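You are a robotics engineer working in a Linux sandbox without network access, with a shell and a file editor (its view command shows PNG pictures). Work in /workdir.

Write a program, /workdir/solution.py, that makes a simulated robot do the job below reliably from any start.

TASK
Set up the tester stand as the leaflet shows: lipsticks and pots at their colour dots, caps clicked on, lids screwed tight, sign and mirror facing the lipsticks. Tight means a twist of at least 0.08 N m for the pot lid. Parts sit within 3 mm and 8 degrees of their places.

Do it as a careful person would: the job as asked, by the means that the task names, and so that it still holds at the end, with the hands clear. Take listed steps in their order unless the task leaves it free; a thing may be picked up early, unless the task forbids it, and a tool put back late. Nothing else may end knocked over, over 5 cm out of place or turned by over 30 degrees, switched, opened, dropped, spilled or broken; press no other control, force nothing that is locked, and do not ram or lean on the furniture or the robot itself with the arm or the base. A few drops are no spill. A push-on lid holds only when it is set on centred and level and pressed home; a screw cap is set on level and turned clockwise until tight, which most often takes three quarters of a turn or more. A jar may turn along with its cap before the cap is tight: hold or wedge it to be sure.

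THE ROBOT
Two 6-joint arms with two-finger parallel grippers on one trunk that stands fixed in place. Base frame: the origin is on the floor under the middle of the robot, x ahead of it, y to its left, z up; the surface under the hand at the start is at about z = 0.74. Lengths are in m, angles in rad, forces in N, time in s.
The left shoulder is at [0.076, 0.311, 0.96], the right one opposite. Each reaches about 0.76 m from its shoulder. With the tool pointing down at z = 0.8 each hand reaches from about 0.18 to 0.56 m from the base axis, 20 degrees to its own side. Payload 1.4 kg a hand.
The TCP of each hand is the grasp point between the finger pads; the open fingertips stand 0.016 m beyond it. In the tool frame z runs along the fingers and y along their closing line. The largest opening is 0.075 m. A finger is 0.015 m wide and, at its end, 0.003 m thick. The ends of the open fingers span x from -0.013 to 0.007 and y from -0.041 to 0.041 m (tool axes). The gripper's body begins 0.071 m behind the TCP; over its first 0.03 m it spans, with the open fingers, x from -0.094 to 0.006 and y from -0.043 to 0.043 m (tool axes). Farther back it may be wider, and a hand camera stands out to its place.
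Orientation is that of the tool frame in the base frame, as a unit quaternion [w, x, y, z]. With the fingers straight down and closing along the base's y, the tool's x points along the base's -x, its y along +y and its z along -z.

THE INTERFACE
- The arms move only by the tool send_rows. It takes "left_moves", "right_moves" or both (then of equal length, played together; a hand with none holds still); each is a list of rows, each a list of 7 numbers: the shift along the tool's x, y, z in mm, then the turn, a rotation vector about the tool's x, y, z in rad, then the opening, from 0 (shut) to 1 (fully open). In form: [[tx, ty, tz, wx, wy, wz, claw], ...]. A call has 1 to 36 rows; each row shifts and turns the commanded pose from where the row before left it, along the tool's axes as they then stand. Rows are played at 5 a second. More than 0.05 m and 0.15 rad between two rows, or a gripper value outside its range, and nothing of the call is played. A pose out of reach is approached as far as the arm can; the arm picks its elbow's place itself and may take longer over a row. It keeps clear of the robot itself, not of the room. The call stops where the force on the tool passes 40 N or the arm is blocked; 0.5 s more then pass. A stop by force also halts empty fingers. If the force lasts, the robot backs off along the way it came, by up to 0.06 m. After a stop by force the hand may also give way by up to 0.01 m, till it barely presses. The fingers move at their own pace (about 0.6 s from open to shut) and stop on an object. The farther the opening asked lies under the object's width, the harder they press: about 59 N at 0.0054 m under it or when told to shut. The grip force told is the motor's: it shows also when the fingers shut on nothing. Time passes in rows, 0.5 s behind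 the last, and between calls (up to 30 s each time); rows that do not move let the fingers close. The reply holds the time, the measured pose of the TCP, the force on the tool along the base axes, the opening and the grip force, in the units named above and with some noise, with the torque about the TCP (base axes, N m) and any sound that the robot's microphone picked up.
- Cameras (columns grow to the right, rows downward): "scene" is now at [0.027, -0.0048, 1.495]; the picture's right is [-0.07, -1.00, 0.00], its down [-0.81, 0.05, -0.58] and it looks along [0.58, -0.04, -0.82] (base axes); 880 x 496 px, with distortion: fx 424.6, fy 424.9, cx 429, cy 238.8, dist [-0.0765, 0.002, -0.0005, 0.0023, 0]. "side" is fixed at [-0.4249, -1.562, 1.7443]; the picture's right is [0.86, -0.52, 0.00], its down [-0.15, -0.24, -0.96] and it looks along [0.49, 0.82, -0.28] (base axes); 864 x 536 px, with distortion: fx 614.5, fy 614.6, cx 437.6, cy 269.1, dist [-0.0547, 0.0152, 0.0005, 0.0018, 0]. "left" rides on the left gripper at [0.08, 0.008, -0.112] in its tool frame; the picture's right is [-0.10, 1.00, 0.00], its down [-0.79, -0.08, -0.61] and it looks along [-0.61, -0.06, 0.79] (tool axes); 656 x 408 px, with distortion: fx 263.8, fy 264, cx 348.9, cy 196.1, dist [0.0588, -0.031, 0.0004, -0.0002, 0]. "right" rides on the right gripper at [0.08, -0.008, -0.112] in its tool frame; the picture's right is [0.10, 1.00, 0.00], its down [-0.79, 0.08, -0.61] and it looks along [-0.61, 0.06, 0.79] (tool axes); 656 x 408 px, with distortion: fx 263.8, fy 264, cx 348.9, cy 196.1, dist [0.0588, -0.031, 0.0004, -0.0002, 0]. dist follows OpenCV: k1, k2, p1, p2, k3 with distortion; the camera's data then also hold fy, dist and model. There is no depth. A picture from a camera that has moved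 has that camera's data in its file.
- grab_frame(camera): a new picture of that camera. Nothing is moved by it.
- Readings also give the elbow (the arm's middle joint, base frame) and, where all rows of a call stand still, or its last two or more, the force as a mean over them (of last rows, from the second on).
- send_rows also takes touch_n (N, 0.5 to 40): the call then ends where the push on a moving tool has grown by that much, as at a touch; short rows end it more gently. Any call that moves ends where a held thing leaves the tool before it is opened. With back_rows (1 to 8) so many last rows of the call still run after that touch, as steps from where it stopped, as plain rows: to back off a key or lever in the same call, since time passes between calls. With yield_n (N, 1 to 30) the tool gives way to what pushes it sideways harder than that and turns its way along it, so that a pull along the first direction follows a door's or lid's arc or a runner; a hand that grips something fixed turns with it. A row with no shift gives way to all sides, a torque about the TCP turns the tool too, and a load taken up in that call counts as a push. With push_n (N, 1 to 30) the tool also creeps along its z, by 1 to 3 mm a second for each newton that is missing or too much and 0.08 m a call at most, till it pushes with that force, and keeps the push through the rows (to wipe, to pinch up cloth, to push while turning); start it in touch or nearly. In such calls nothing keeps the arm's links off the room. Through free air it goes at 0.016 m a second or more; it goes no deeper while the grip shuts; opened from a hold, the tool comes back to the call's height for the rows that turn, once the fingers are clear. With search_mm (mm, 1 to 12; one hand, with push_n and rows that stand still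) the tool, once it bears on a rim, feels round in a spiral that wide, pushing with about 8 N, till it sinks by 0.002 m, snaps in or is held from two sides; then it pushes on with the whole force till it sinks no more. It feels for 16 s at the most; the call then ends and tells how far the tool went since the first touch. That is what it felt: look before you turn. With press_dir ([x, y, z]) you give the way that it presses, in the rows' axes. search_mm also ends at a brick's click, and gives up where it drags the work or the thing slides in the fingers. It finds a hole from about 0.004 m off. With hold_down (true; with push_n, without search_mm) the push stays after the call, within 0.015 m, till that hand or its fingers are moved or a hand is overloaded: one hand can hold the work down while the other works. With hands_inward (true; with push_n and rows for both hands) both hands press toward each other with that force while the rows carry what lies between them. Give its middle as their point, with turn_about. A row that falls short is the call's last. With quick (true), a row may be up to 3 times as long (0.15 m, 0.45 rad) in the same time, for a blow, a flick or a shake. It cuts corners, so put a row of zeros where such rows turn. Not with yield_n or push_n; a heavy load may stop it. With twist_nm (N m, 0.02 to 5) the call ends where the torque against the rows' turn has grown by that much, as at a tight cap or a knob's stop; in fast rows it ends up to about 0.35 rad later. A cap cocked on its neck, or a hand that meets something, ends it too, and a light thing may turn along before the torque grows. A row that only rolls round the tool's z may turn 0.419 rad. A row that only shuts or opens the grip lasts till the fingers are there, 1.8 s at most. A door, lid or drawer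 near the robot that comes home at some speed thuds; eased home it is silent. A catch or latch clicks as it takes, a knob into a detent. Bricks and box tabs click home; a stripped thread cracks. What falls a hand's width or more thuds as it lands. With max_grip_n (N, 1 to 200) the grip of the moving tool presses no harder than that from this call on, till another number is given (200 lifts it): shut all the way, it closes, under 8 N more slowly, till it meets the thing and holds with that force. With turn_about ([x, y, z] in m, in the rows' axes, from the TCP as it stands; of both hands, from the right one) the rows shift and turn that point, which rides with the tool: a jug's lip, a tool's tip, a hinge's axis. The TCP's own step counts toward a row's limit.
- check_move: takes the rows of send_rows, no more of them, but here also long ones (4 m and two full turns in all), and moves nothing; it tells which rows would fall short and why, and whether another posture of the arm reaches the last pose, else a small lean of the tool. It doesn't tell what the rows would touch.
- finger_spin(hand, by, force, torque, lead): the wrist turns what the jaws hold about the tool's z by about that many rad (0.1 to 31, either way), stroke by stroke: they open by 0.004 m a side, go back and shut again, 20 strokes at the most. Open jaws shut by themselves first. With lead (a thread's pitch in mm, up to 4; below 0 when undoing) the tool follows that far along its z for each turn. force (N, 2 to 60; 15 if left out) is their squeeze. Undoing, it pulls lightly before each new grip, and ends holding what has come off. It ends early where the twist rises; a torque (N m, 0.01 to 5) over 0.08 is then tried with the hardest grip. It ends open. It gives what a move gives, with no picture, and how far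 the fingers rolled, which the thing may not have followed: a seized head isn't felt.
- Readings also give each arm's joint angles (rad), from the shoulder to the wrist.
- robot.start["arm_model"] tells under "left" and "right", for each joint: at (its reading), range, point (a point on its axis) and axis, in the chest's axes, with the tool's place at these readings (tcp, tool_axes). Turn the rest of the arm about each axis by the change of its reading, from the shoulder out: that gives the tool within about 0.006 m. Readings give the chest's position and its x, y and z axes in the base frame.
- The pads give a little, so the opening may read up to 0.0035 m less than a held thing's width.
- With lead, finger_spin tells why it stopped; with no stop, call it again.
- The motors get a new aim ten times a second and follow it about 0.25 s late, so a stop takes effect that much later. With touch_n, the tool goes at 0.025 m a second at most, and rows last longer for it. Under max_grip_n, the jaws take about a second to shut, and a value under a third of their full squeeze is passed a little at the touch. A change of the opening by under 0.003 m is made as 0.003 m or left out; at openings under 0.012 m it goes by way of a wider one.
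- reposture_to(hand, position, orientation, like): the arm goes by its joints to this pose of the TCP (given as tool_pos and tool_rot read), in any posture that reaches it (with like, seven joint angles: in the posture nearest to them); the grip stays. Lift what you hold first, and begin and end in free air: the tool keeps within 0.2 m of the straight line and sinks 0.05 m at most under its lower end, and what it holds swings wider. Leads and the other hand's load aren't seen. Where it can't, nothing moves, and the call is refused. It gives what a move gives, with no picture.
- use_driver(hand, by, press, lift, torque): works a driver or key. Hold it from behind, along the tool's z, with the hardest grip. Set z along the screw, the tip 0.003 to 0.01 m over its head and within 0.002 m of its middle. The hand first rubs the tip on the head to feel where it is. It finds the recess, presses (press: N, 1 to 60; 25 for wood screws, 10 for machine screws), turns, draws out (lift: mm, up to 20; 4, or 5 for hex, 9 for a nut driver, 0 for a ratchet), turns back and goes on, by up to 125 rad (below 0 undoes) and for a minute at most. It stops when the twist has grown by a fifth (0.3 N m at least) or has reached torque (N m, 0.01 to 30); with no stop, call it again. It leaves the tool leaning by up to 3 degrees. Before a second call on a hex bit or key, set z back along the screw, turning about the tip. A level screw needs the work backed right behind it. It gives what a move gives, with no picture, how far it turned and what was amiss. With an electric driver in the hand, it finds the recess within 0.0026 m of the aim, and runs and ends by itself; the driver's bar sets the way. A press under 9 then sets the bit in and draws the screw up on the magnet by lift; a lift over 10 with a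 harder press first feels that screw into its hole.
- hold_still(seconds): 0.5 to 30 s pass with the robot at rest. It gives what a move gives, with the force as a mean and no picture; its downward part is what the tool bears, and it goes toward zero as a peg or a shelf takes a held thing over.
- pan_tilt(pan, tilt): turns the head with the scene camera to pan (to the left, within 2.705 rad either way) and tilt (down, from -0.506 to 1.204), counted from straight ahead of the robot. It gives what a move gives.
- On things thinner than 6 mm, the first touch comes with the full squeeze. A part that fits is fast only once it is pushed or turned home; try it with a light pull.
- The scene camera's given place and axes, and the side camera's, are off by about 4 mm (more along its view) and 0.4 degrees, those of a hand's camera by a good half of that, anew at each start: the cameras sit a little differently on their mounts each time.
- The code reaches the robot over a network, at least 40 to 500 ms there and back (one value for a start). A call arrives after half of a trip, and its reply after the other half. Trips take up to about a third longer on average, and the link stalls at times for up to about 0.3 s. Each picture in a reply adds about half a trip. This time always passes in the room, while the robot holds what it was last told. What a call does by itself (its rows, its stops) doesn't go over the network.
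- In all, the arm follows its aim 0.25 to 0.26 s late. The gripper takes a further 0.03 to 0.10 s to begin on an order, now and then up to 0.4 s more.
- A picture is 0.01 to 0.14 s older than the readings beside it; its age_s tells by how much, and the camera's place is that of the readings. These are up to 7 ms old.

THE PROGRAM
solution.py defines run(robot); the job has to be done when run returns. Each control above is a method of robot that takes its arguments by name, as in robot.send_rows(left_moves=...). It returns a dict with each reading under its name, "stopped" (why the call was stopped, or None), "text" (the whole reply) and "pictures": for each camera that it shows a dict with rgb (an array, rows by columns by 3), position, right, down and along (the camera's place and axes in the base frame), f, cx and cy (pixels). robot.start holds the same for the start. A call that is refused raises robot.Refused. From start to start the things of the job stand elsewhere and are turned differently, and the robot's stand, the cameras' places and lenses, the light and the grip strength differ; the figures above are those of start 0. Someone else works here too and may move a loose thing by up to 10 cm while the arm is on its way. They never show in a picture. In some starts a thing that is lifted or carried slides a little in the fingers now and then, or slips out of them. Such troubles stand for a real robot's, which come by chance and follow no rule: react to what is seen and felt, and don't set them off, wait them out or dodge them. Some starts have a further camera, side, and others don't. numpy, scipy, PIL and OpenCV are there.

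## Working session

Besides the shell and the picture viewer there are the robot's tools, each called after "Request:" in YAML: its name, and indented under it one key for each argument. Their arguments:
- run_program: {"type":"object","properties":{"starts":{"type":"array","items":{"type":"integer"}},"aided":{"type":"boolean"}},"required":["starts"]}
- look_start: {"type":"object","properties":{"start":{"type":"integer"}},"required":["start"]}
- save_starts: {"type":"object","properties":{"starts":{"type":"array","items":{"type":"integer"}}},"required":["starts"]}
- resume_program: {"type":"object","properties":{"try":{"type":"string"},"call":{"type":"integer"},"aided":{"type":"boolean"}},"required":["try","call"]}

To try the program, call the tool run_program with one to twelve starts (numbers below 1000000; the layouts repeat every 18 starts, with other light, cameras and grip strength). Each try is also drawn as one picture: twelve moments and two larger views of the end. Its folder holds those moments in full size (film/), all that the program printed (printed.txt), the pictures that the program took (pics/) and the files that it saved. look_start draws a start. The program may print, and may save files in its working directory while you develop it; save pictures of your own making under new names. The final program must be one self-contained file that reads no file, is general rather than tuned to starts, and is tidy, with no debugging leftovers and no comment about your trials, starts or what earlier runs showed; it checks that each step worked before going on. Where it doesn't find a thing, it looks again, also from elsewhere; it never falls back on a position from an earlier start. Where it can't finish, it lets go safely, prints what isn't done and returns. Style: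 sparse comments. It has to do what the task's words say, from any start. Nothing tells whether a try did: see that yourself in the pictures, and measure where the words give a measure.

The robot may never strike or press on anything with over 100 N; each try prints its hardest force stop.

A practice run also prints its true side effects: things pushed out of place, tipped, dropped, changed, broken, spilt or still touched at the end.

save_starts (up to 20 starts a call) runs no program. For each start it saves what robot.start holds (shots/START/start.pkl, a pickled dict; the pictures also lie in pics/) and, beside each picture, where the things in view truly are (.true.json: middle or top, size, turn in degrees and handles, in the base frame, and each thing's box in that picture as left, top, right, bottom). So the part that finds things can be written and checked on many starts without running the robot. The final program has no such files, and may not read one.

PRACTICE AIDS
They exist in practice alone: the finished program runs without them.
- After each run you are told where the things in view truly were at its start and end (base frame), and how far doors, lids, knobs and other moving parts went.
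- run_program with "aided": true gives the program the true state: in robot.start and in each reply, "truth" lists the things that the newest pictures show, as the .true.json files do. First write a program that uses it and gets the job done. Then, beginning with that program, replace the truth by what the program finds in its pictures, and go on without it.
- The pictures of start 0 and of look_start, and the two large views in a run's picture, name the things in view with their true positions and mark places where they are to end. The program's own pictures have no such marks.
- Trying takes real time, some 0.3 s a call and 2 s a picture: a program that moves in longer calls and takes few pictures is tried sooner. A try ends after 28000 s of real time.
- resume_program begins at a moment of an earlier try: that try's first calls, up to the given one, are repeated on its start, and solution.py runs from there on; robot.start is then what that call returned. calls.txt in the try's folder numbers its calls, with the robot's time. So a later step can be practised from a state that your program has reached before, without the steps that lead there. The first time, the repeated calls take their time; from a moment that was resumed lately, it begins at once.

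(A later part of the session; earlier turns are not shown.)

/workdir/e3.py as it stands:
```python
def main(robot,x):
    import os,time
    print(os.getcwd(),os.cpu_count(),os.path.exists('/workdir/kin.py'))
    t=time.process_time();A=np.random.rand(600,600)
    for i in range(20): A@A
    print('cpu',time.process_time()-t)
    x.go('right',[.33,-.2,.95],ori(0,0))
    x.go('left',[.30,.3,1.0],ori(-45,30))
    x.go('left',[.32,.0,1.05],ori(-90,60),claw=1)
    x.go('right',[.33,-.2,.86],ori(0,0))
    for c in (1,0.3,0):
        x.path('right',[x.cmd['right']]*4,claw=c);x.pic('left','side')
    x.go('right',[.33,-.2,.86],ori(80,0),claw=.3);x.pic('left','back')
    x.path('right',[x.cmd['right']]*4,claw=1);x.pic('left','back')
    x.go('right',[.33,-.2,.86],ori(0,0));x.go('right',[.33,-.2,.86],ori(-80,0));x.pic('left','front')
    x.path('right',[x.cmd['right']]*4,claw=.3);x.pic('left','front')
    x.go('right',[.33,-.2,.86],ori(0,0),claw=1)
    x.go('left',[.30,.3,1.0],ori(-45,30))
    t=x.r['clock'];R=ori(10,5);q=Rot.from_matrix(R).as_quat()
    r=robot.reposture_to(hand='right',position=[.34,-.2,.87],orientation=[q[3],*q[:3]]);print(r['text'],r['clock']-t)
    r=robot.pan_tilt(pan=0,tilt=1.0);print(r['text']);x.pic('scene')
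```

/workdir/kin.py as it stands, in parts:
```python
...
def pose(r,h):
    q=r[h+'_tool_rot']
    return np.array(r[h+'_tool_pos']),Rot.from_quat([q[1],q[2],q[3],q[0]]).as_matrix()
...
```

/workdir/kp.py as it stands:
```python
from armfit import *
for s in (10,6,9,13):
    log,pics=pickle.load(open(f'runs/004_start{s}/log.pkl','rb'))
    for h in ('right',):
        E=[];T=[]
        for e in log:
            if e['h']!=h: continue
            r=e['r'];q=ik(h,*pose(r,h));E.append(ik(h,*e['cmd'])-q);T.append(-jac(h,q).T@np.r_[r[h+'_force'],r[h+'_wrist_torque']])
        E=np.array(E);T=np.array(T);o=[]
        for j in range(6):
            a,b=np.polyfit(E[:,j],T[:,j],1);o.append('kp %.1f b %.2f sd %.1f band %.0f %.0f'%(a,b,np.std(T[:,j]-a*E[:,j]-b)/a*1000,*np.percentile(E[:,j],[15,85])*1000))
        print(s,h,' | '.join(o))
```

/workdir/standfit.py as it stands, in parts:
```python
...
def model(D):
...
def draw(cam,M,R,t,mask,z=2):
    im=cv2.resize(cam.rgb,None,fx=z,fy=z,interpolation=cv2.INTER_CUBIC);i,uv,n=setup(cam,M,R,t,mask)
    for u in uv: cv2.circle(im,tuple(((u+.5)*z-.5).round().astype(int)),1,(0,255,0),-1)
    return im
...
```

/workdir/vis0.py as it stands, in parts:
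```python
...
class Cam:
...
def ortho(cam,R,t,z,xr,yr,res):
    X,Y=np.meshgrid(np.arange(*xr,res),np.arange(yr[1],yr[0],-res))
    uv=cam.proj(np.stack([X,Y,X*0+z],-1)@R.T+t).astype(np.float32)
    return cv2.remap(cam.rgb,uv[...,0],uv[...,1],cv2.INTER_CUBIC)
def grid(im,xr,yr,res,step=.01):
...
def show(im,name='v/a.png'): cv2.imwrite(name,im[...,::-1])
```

View /workdir/v/a.png

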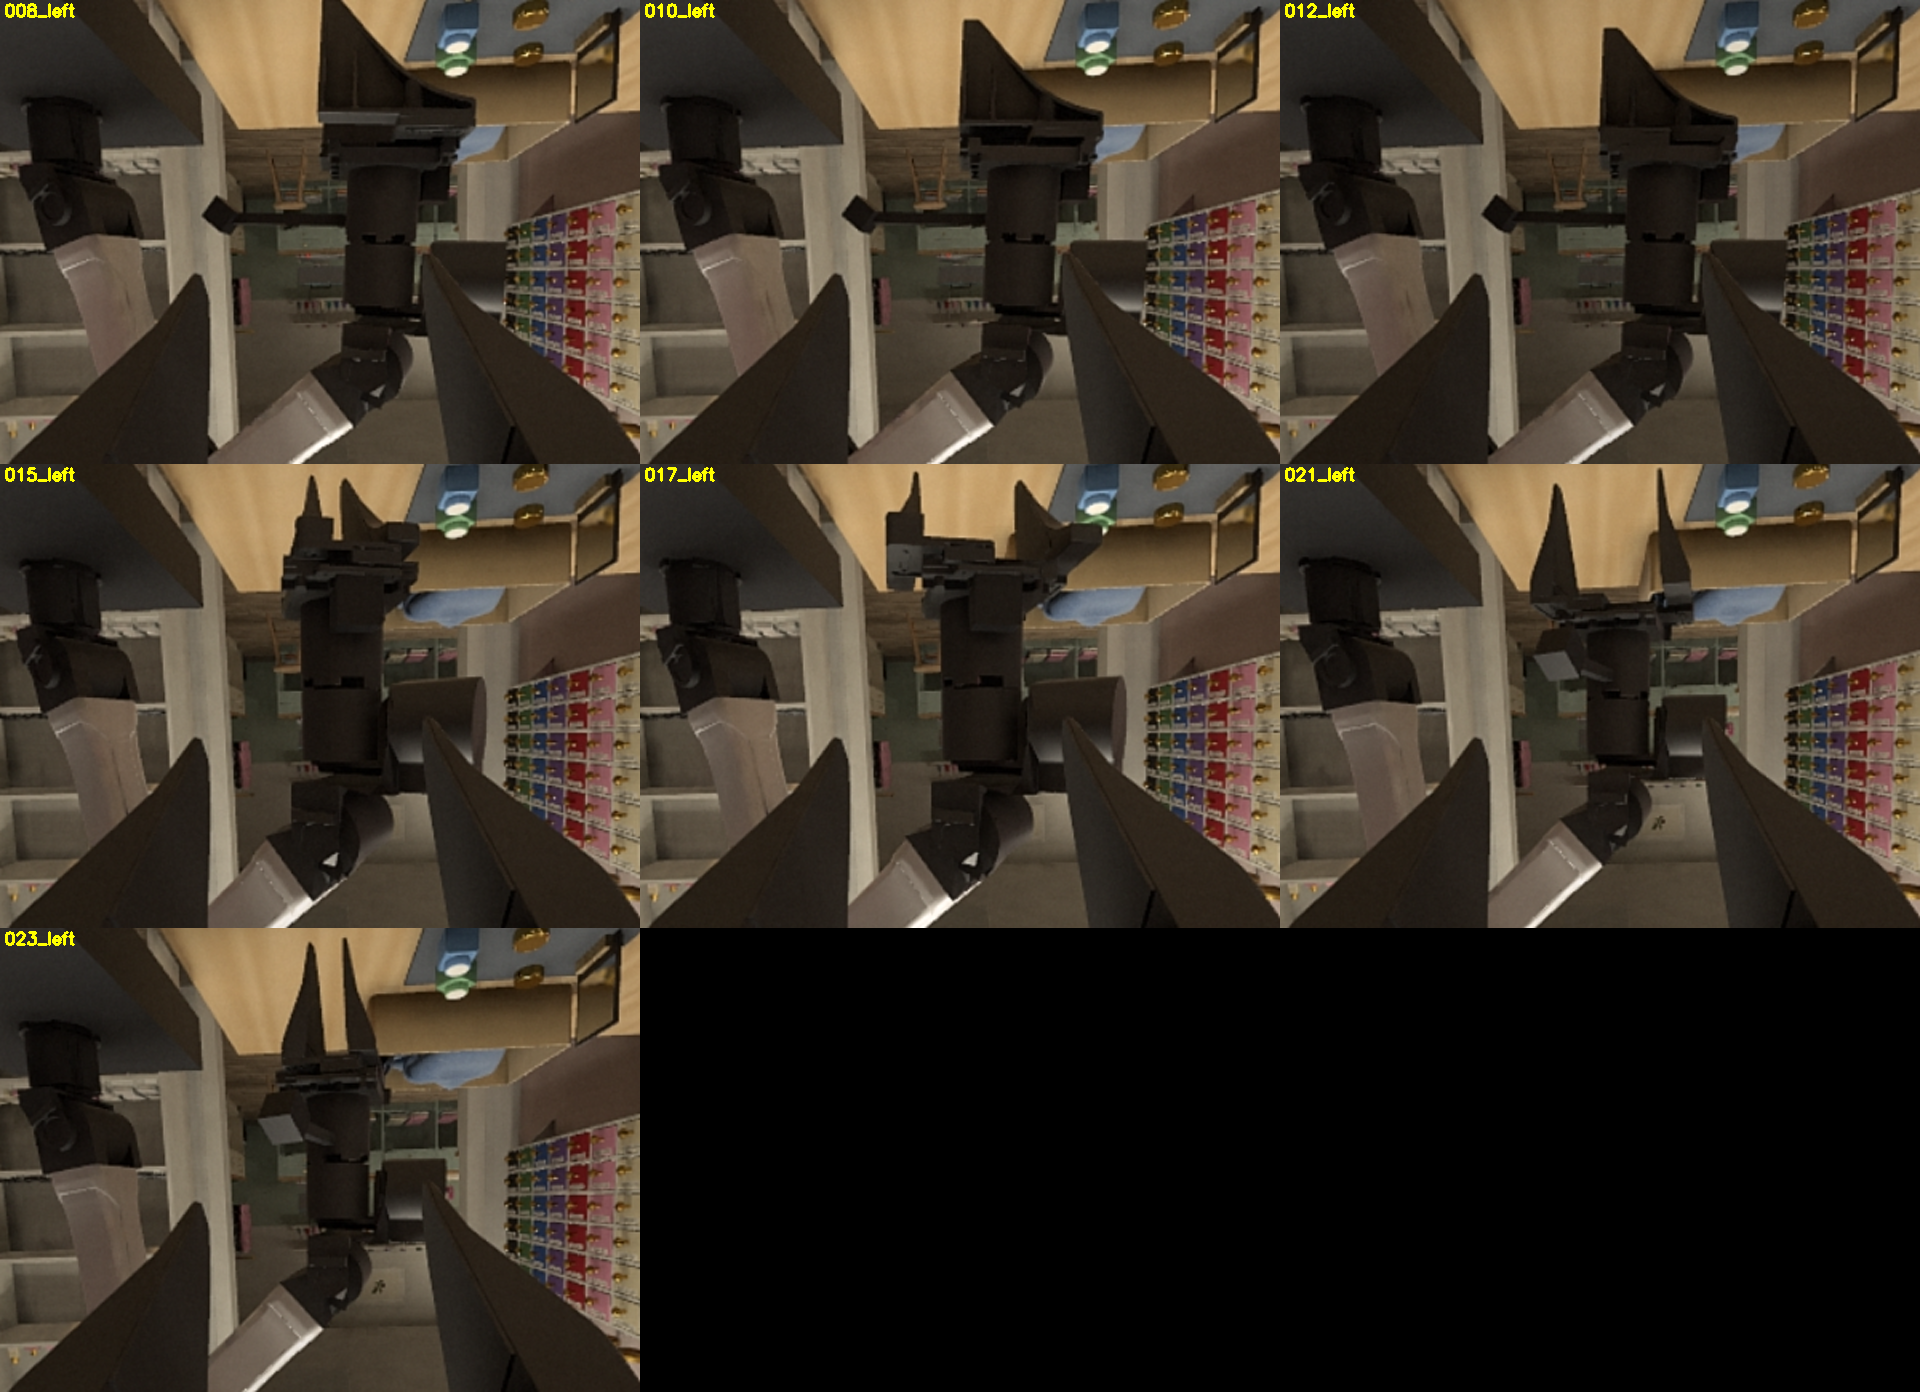

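```bash
cd /workdir; cat > t.py <<'E'
from vis0 import *
log,pics=pickle.load(open('runs/006_start0/log.pkl','rb'))
o=[]
for i,kind in ((2,'xz'),(6,'yz'),(5,'yz')):
    p=pics[i];c=Cam(p['pic']);t,R=pose(p['r'],'right');c.rgb=(255*(c.rgb/255.)**.55).astype(np.uint8)
    if kind=='xz': M=np.c_[R[:,0],R[:,2],-R[:,1]];xr=(-.12,.12)
    else: M=np.c_[R[:,1],R[:,2],R[:,0]];xr=(-.08,.08)
    o.append(grid(ortho(c,M,t,0,xr,(-.19,.04),.0003),xr,(-.19,.04),.0003))
show(np.hstack(o))
E
python t.py
```

```text
(no output)
```

View /workdir/v/a.png

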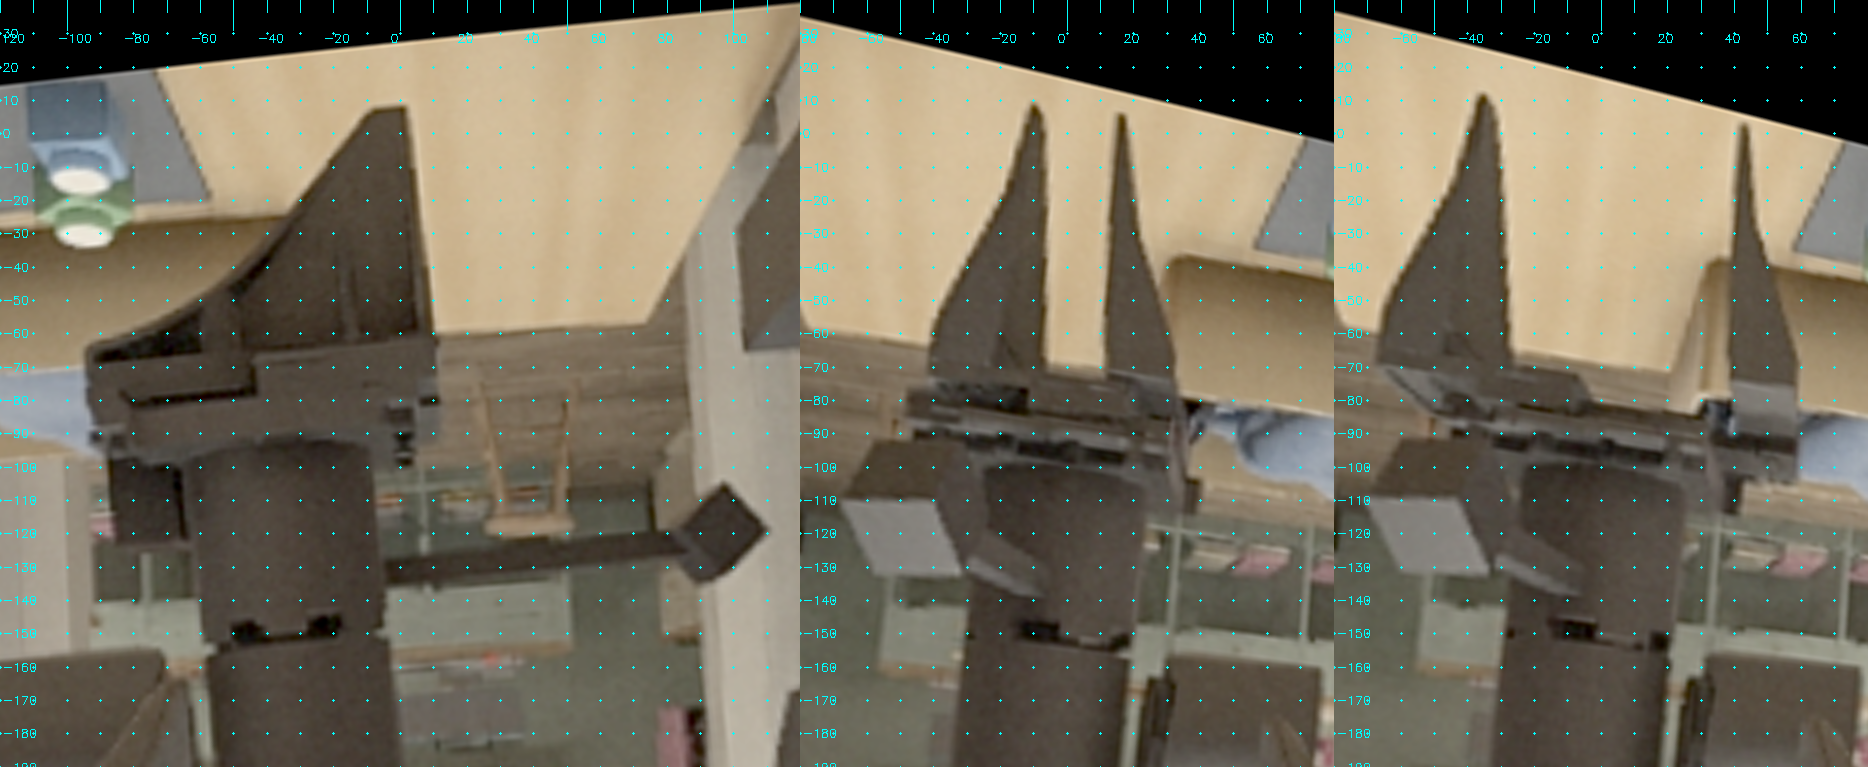

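```bash
cd /workdir; python - <<'E'
from standfit import *
D,V=pickle.load(open('standfit2.pkl','rb'))
print({k:round(float(v),1) for k,v in D.items()})
M=model(D)
v=V[26*7+11];v2=V[26*3+4]
show(np.vstack([draw(v['c'],M,v['R'],v['t'],v['mask'],3)[:650] for v in (v,v2)]))
E
cat armfit.py | head -30
```

```text
{'hy': -46.0, 'hr': 10.0, 'hp': 50.0, 'sz': 27.0, 'sx': 135.0, 'sy0': -68.1, 'sy1': -24.2, 'bz': 6.0, 'dy': -61.9, 'dr': 4.7, 'px0': -98.0, 'pp': 64.0, 'py': 10.0, 'pi': 18.8, 'po': 23.1, 'pz': 34.5, 'fz': 20.8, 'rx': 98.0, 'ry': 10.0, 'ri': 17.4, 'ro': 21.4, 'rz': 34.9, 'a0': -128.1, 'a1': 32.3, 'b0': 41.0, 'b1': 131.0, 'ky0': 55.5, 'ky1': 72.9, 'kz': 40.5, 'sl0': 60.9, 'sl1': 65.8, 'ai0': -124.0, 'ai1': 28.0, 'bi0': 45.2, 'bi1': 126.9, 'pdr': 4.6, 'bx': 138.9, 'by': 74.6}
from standfit import *
from scipy.optimize import least_squares
D,V=pickle.load(open('standfit2.pkl','rb'))
def jac(h,q):
    p,R=fk(h,q);J=np.zeros((6,6))
    for j in range(6):
        p2,R2=fk(h,q+np.eye(6)[j]*1e-6);J[:3,j]=(p2-p)/1e-6;J[3:,j]=Rot.from_matrix(R2@R.T).as_rotvec()/1e-6
    return J
def grav(h,q):
    def U(q):
        p,R,(p1,p2,p3,p4)=fk(h,q,True)
        return 9.81*(1.2*(p1[2]+p2[2])/2+1.0*(p2[2]+p3[2])/2+.45*(p3[2]+p4[2])/2+.4*p4[2]+.75*(p4+R@[.01,0,.07])[2])
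    return np.array([-(U(q+e*1e-5)-U(q))/1e-5 for e in np.eye(6)])
if __name__=='__main__':
  rows=[]
  for s in (10,6,9,13):
    for h in ('left','right'):
        W=[v for v in V if v['s']==s and v['h']==h]
        for v in W:
            p,R=pose(v['r'],h);v['qj']=ik(h,p,R);v['g']=grav(h,v['qj']);v['e']=ik(h,*v['cmd'][h])-v['qj']
        def res(x,mode):
            o=[]
            for v in W:
                q=v['qj']+x[:6]
                if mode>=1: q=q+x[15:21]*v['g']*[0,.2,.2,1,1,5]
                if mode>=2: q=q+x[21:27]*np.tanh(v['e']/.005)
                p,R=fk(h,q);cp=p+R@(v['mt']+x[6:9]);cR=R@Rot.from_rotvec(x[9:12]).as_matrix()@v['mR']
                Rw=Rz(x[14]*.1);tp=Rw@(v['c'].p-v['t'])+v['t']+[x[12]*.1,x[13]*.1,0];tR=Rw@v['c'].R
                dR=cR@tR.T;o.append(np.r_[(cp+dR@(v['t']-tp)-v['t'])*1000,np.degrees(Rot.from_matrix(dR).as_rotvec())])
            return np.array(o)
```

View /workdir/v/a.png

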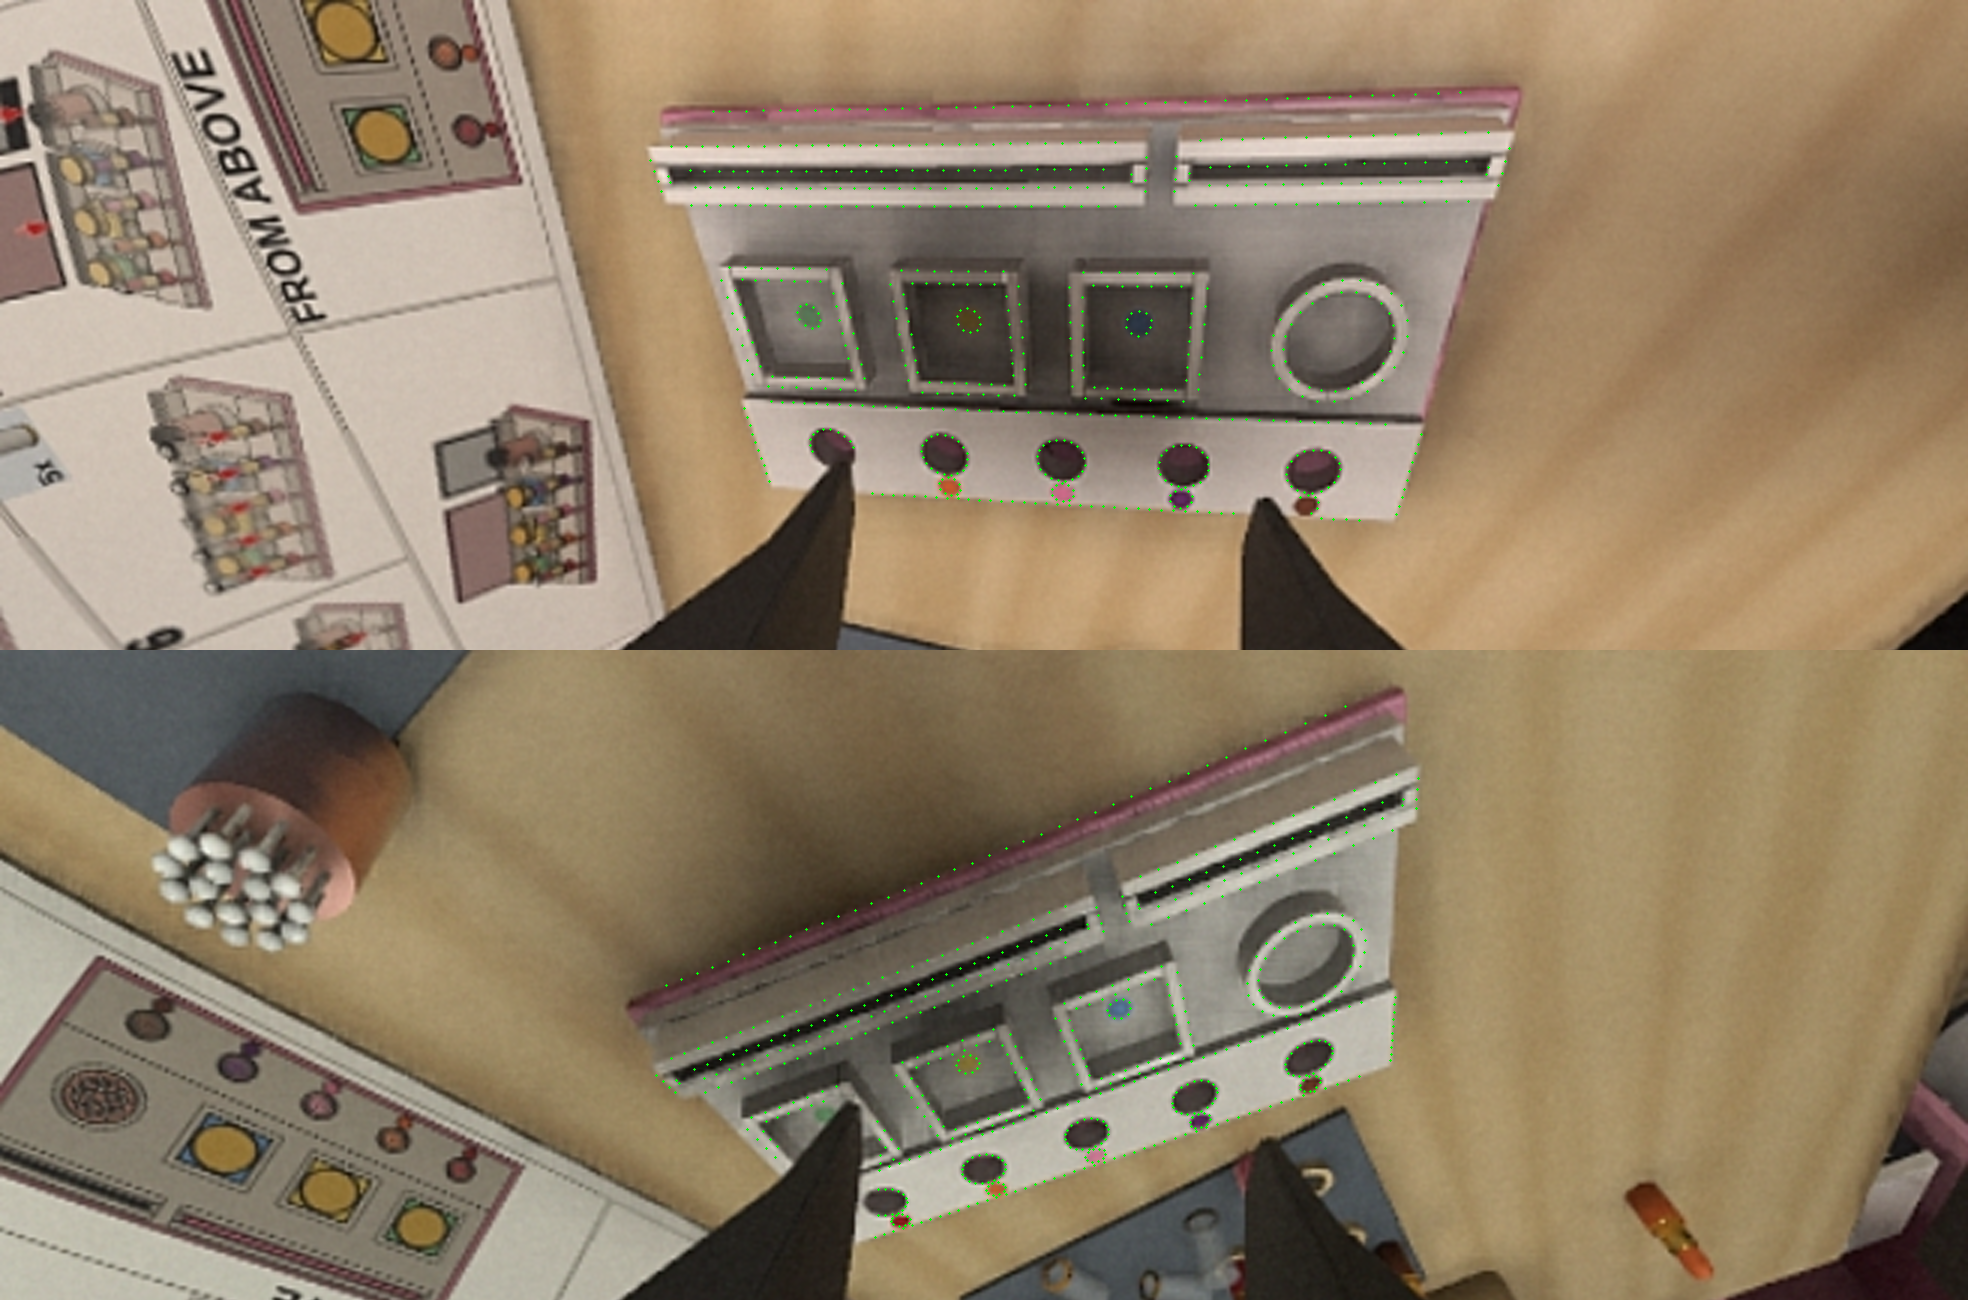

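```bash
cd /workdir; mkdir -p src old; mv armfit*.py fing.py kp.py e1.py e2.py e3.py standfit2.py old/; cat > t.py <<'E'
from vis0 import *
ims={}
for h in ('left','right'):
    ms=[];o=[]
    for s in range(18):
        st=pickle.load(open(f'shots/{s}/start.pkl','rb'));c=Cam(st['pictures'][h]);p,R=pose(st,h)
        ms.append(np.r_[R.T@(c.p-p),(R.T@c.R).T.ravel(),c.f[0],*c.c,st[h+'_gripper_width'],*c.rgb.shape[:2]])
        M=np.c_[R[:,1],R[:,2],R[:,0]]
        o.append(ortho(c,M,p+R[:,0]*.006,0,(-.07,.07),(-.04,.03),.0002))
    ms=np.array(ms);print(h,ms.mean(0),ms.std(0),sep='\n');ims[h]=o
a=[np.mean(ims[h],0).astype(np.uint8) for h in ims]
show(np.vstack([np.hstack([grid(x,(-.07,.07),(-.04,.03),.0002) for x in p]) for p in (a,[ims['left'][3],ims['right'][3]],[ims['left'][4],ims['right'][4]])]))
E
python t.py
```

```text
left
[  0.0797   0.0078  -0.1112  -0.0974   0.9952   0.0001  -0.787   -0.077   -0.6122  -0.6093  -0.0597   0.7907 263.8    348.9    196.1      0.075  408.     656.    ]
[0.0005 0.0005 0.0002 0.0008 0.0001 0.001  0.0006 0.0009 0.0008 0.0008 0.0009 0.0006 0.     0.     0.     0.0001 0.     0.    ]
right
[  0.0797  -0.0079  -0.1122   0.0973   0.9953  -0.      -0.7869   0.0769  -0.6123  -0.6094   0.0596   0.7907 263.8    348.9    196.1      0.075  408.     656.    ]
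[0.0005 0.0007 0.0002 0.0012 0.0001 0.0013 0.001  0.0012 0.0012 0.0012 0.0013 0.001  0.     0.     0.     0.0001 0.     0.    ]
```

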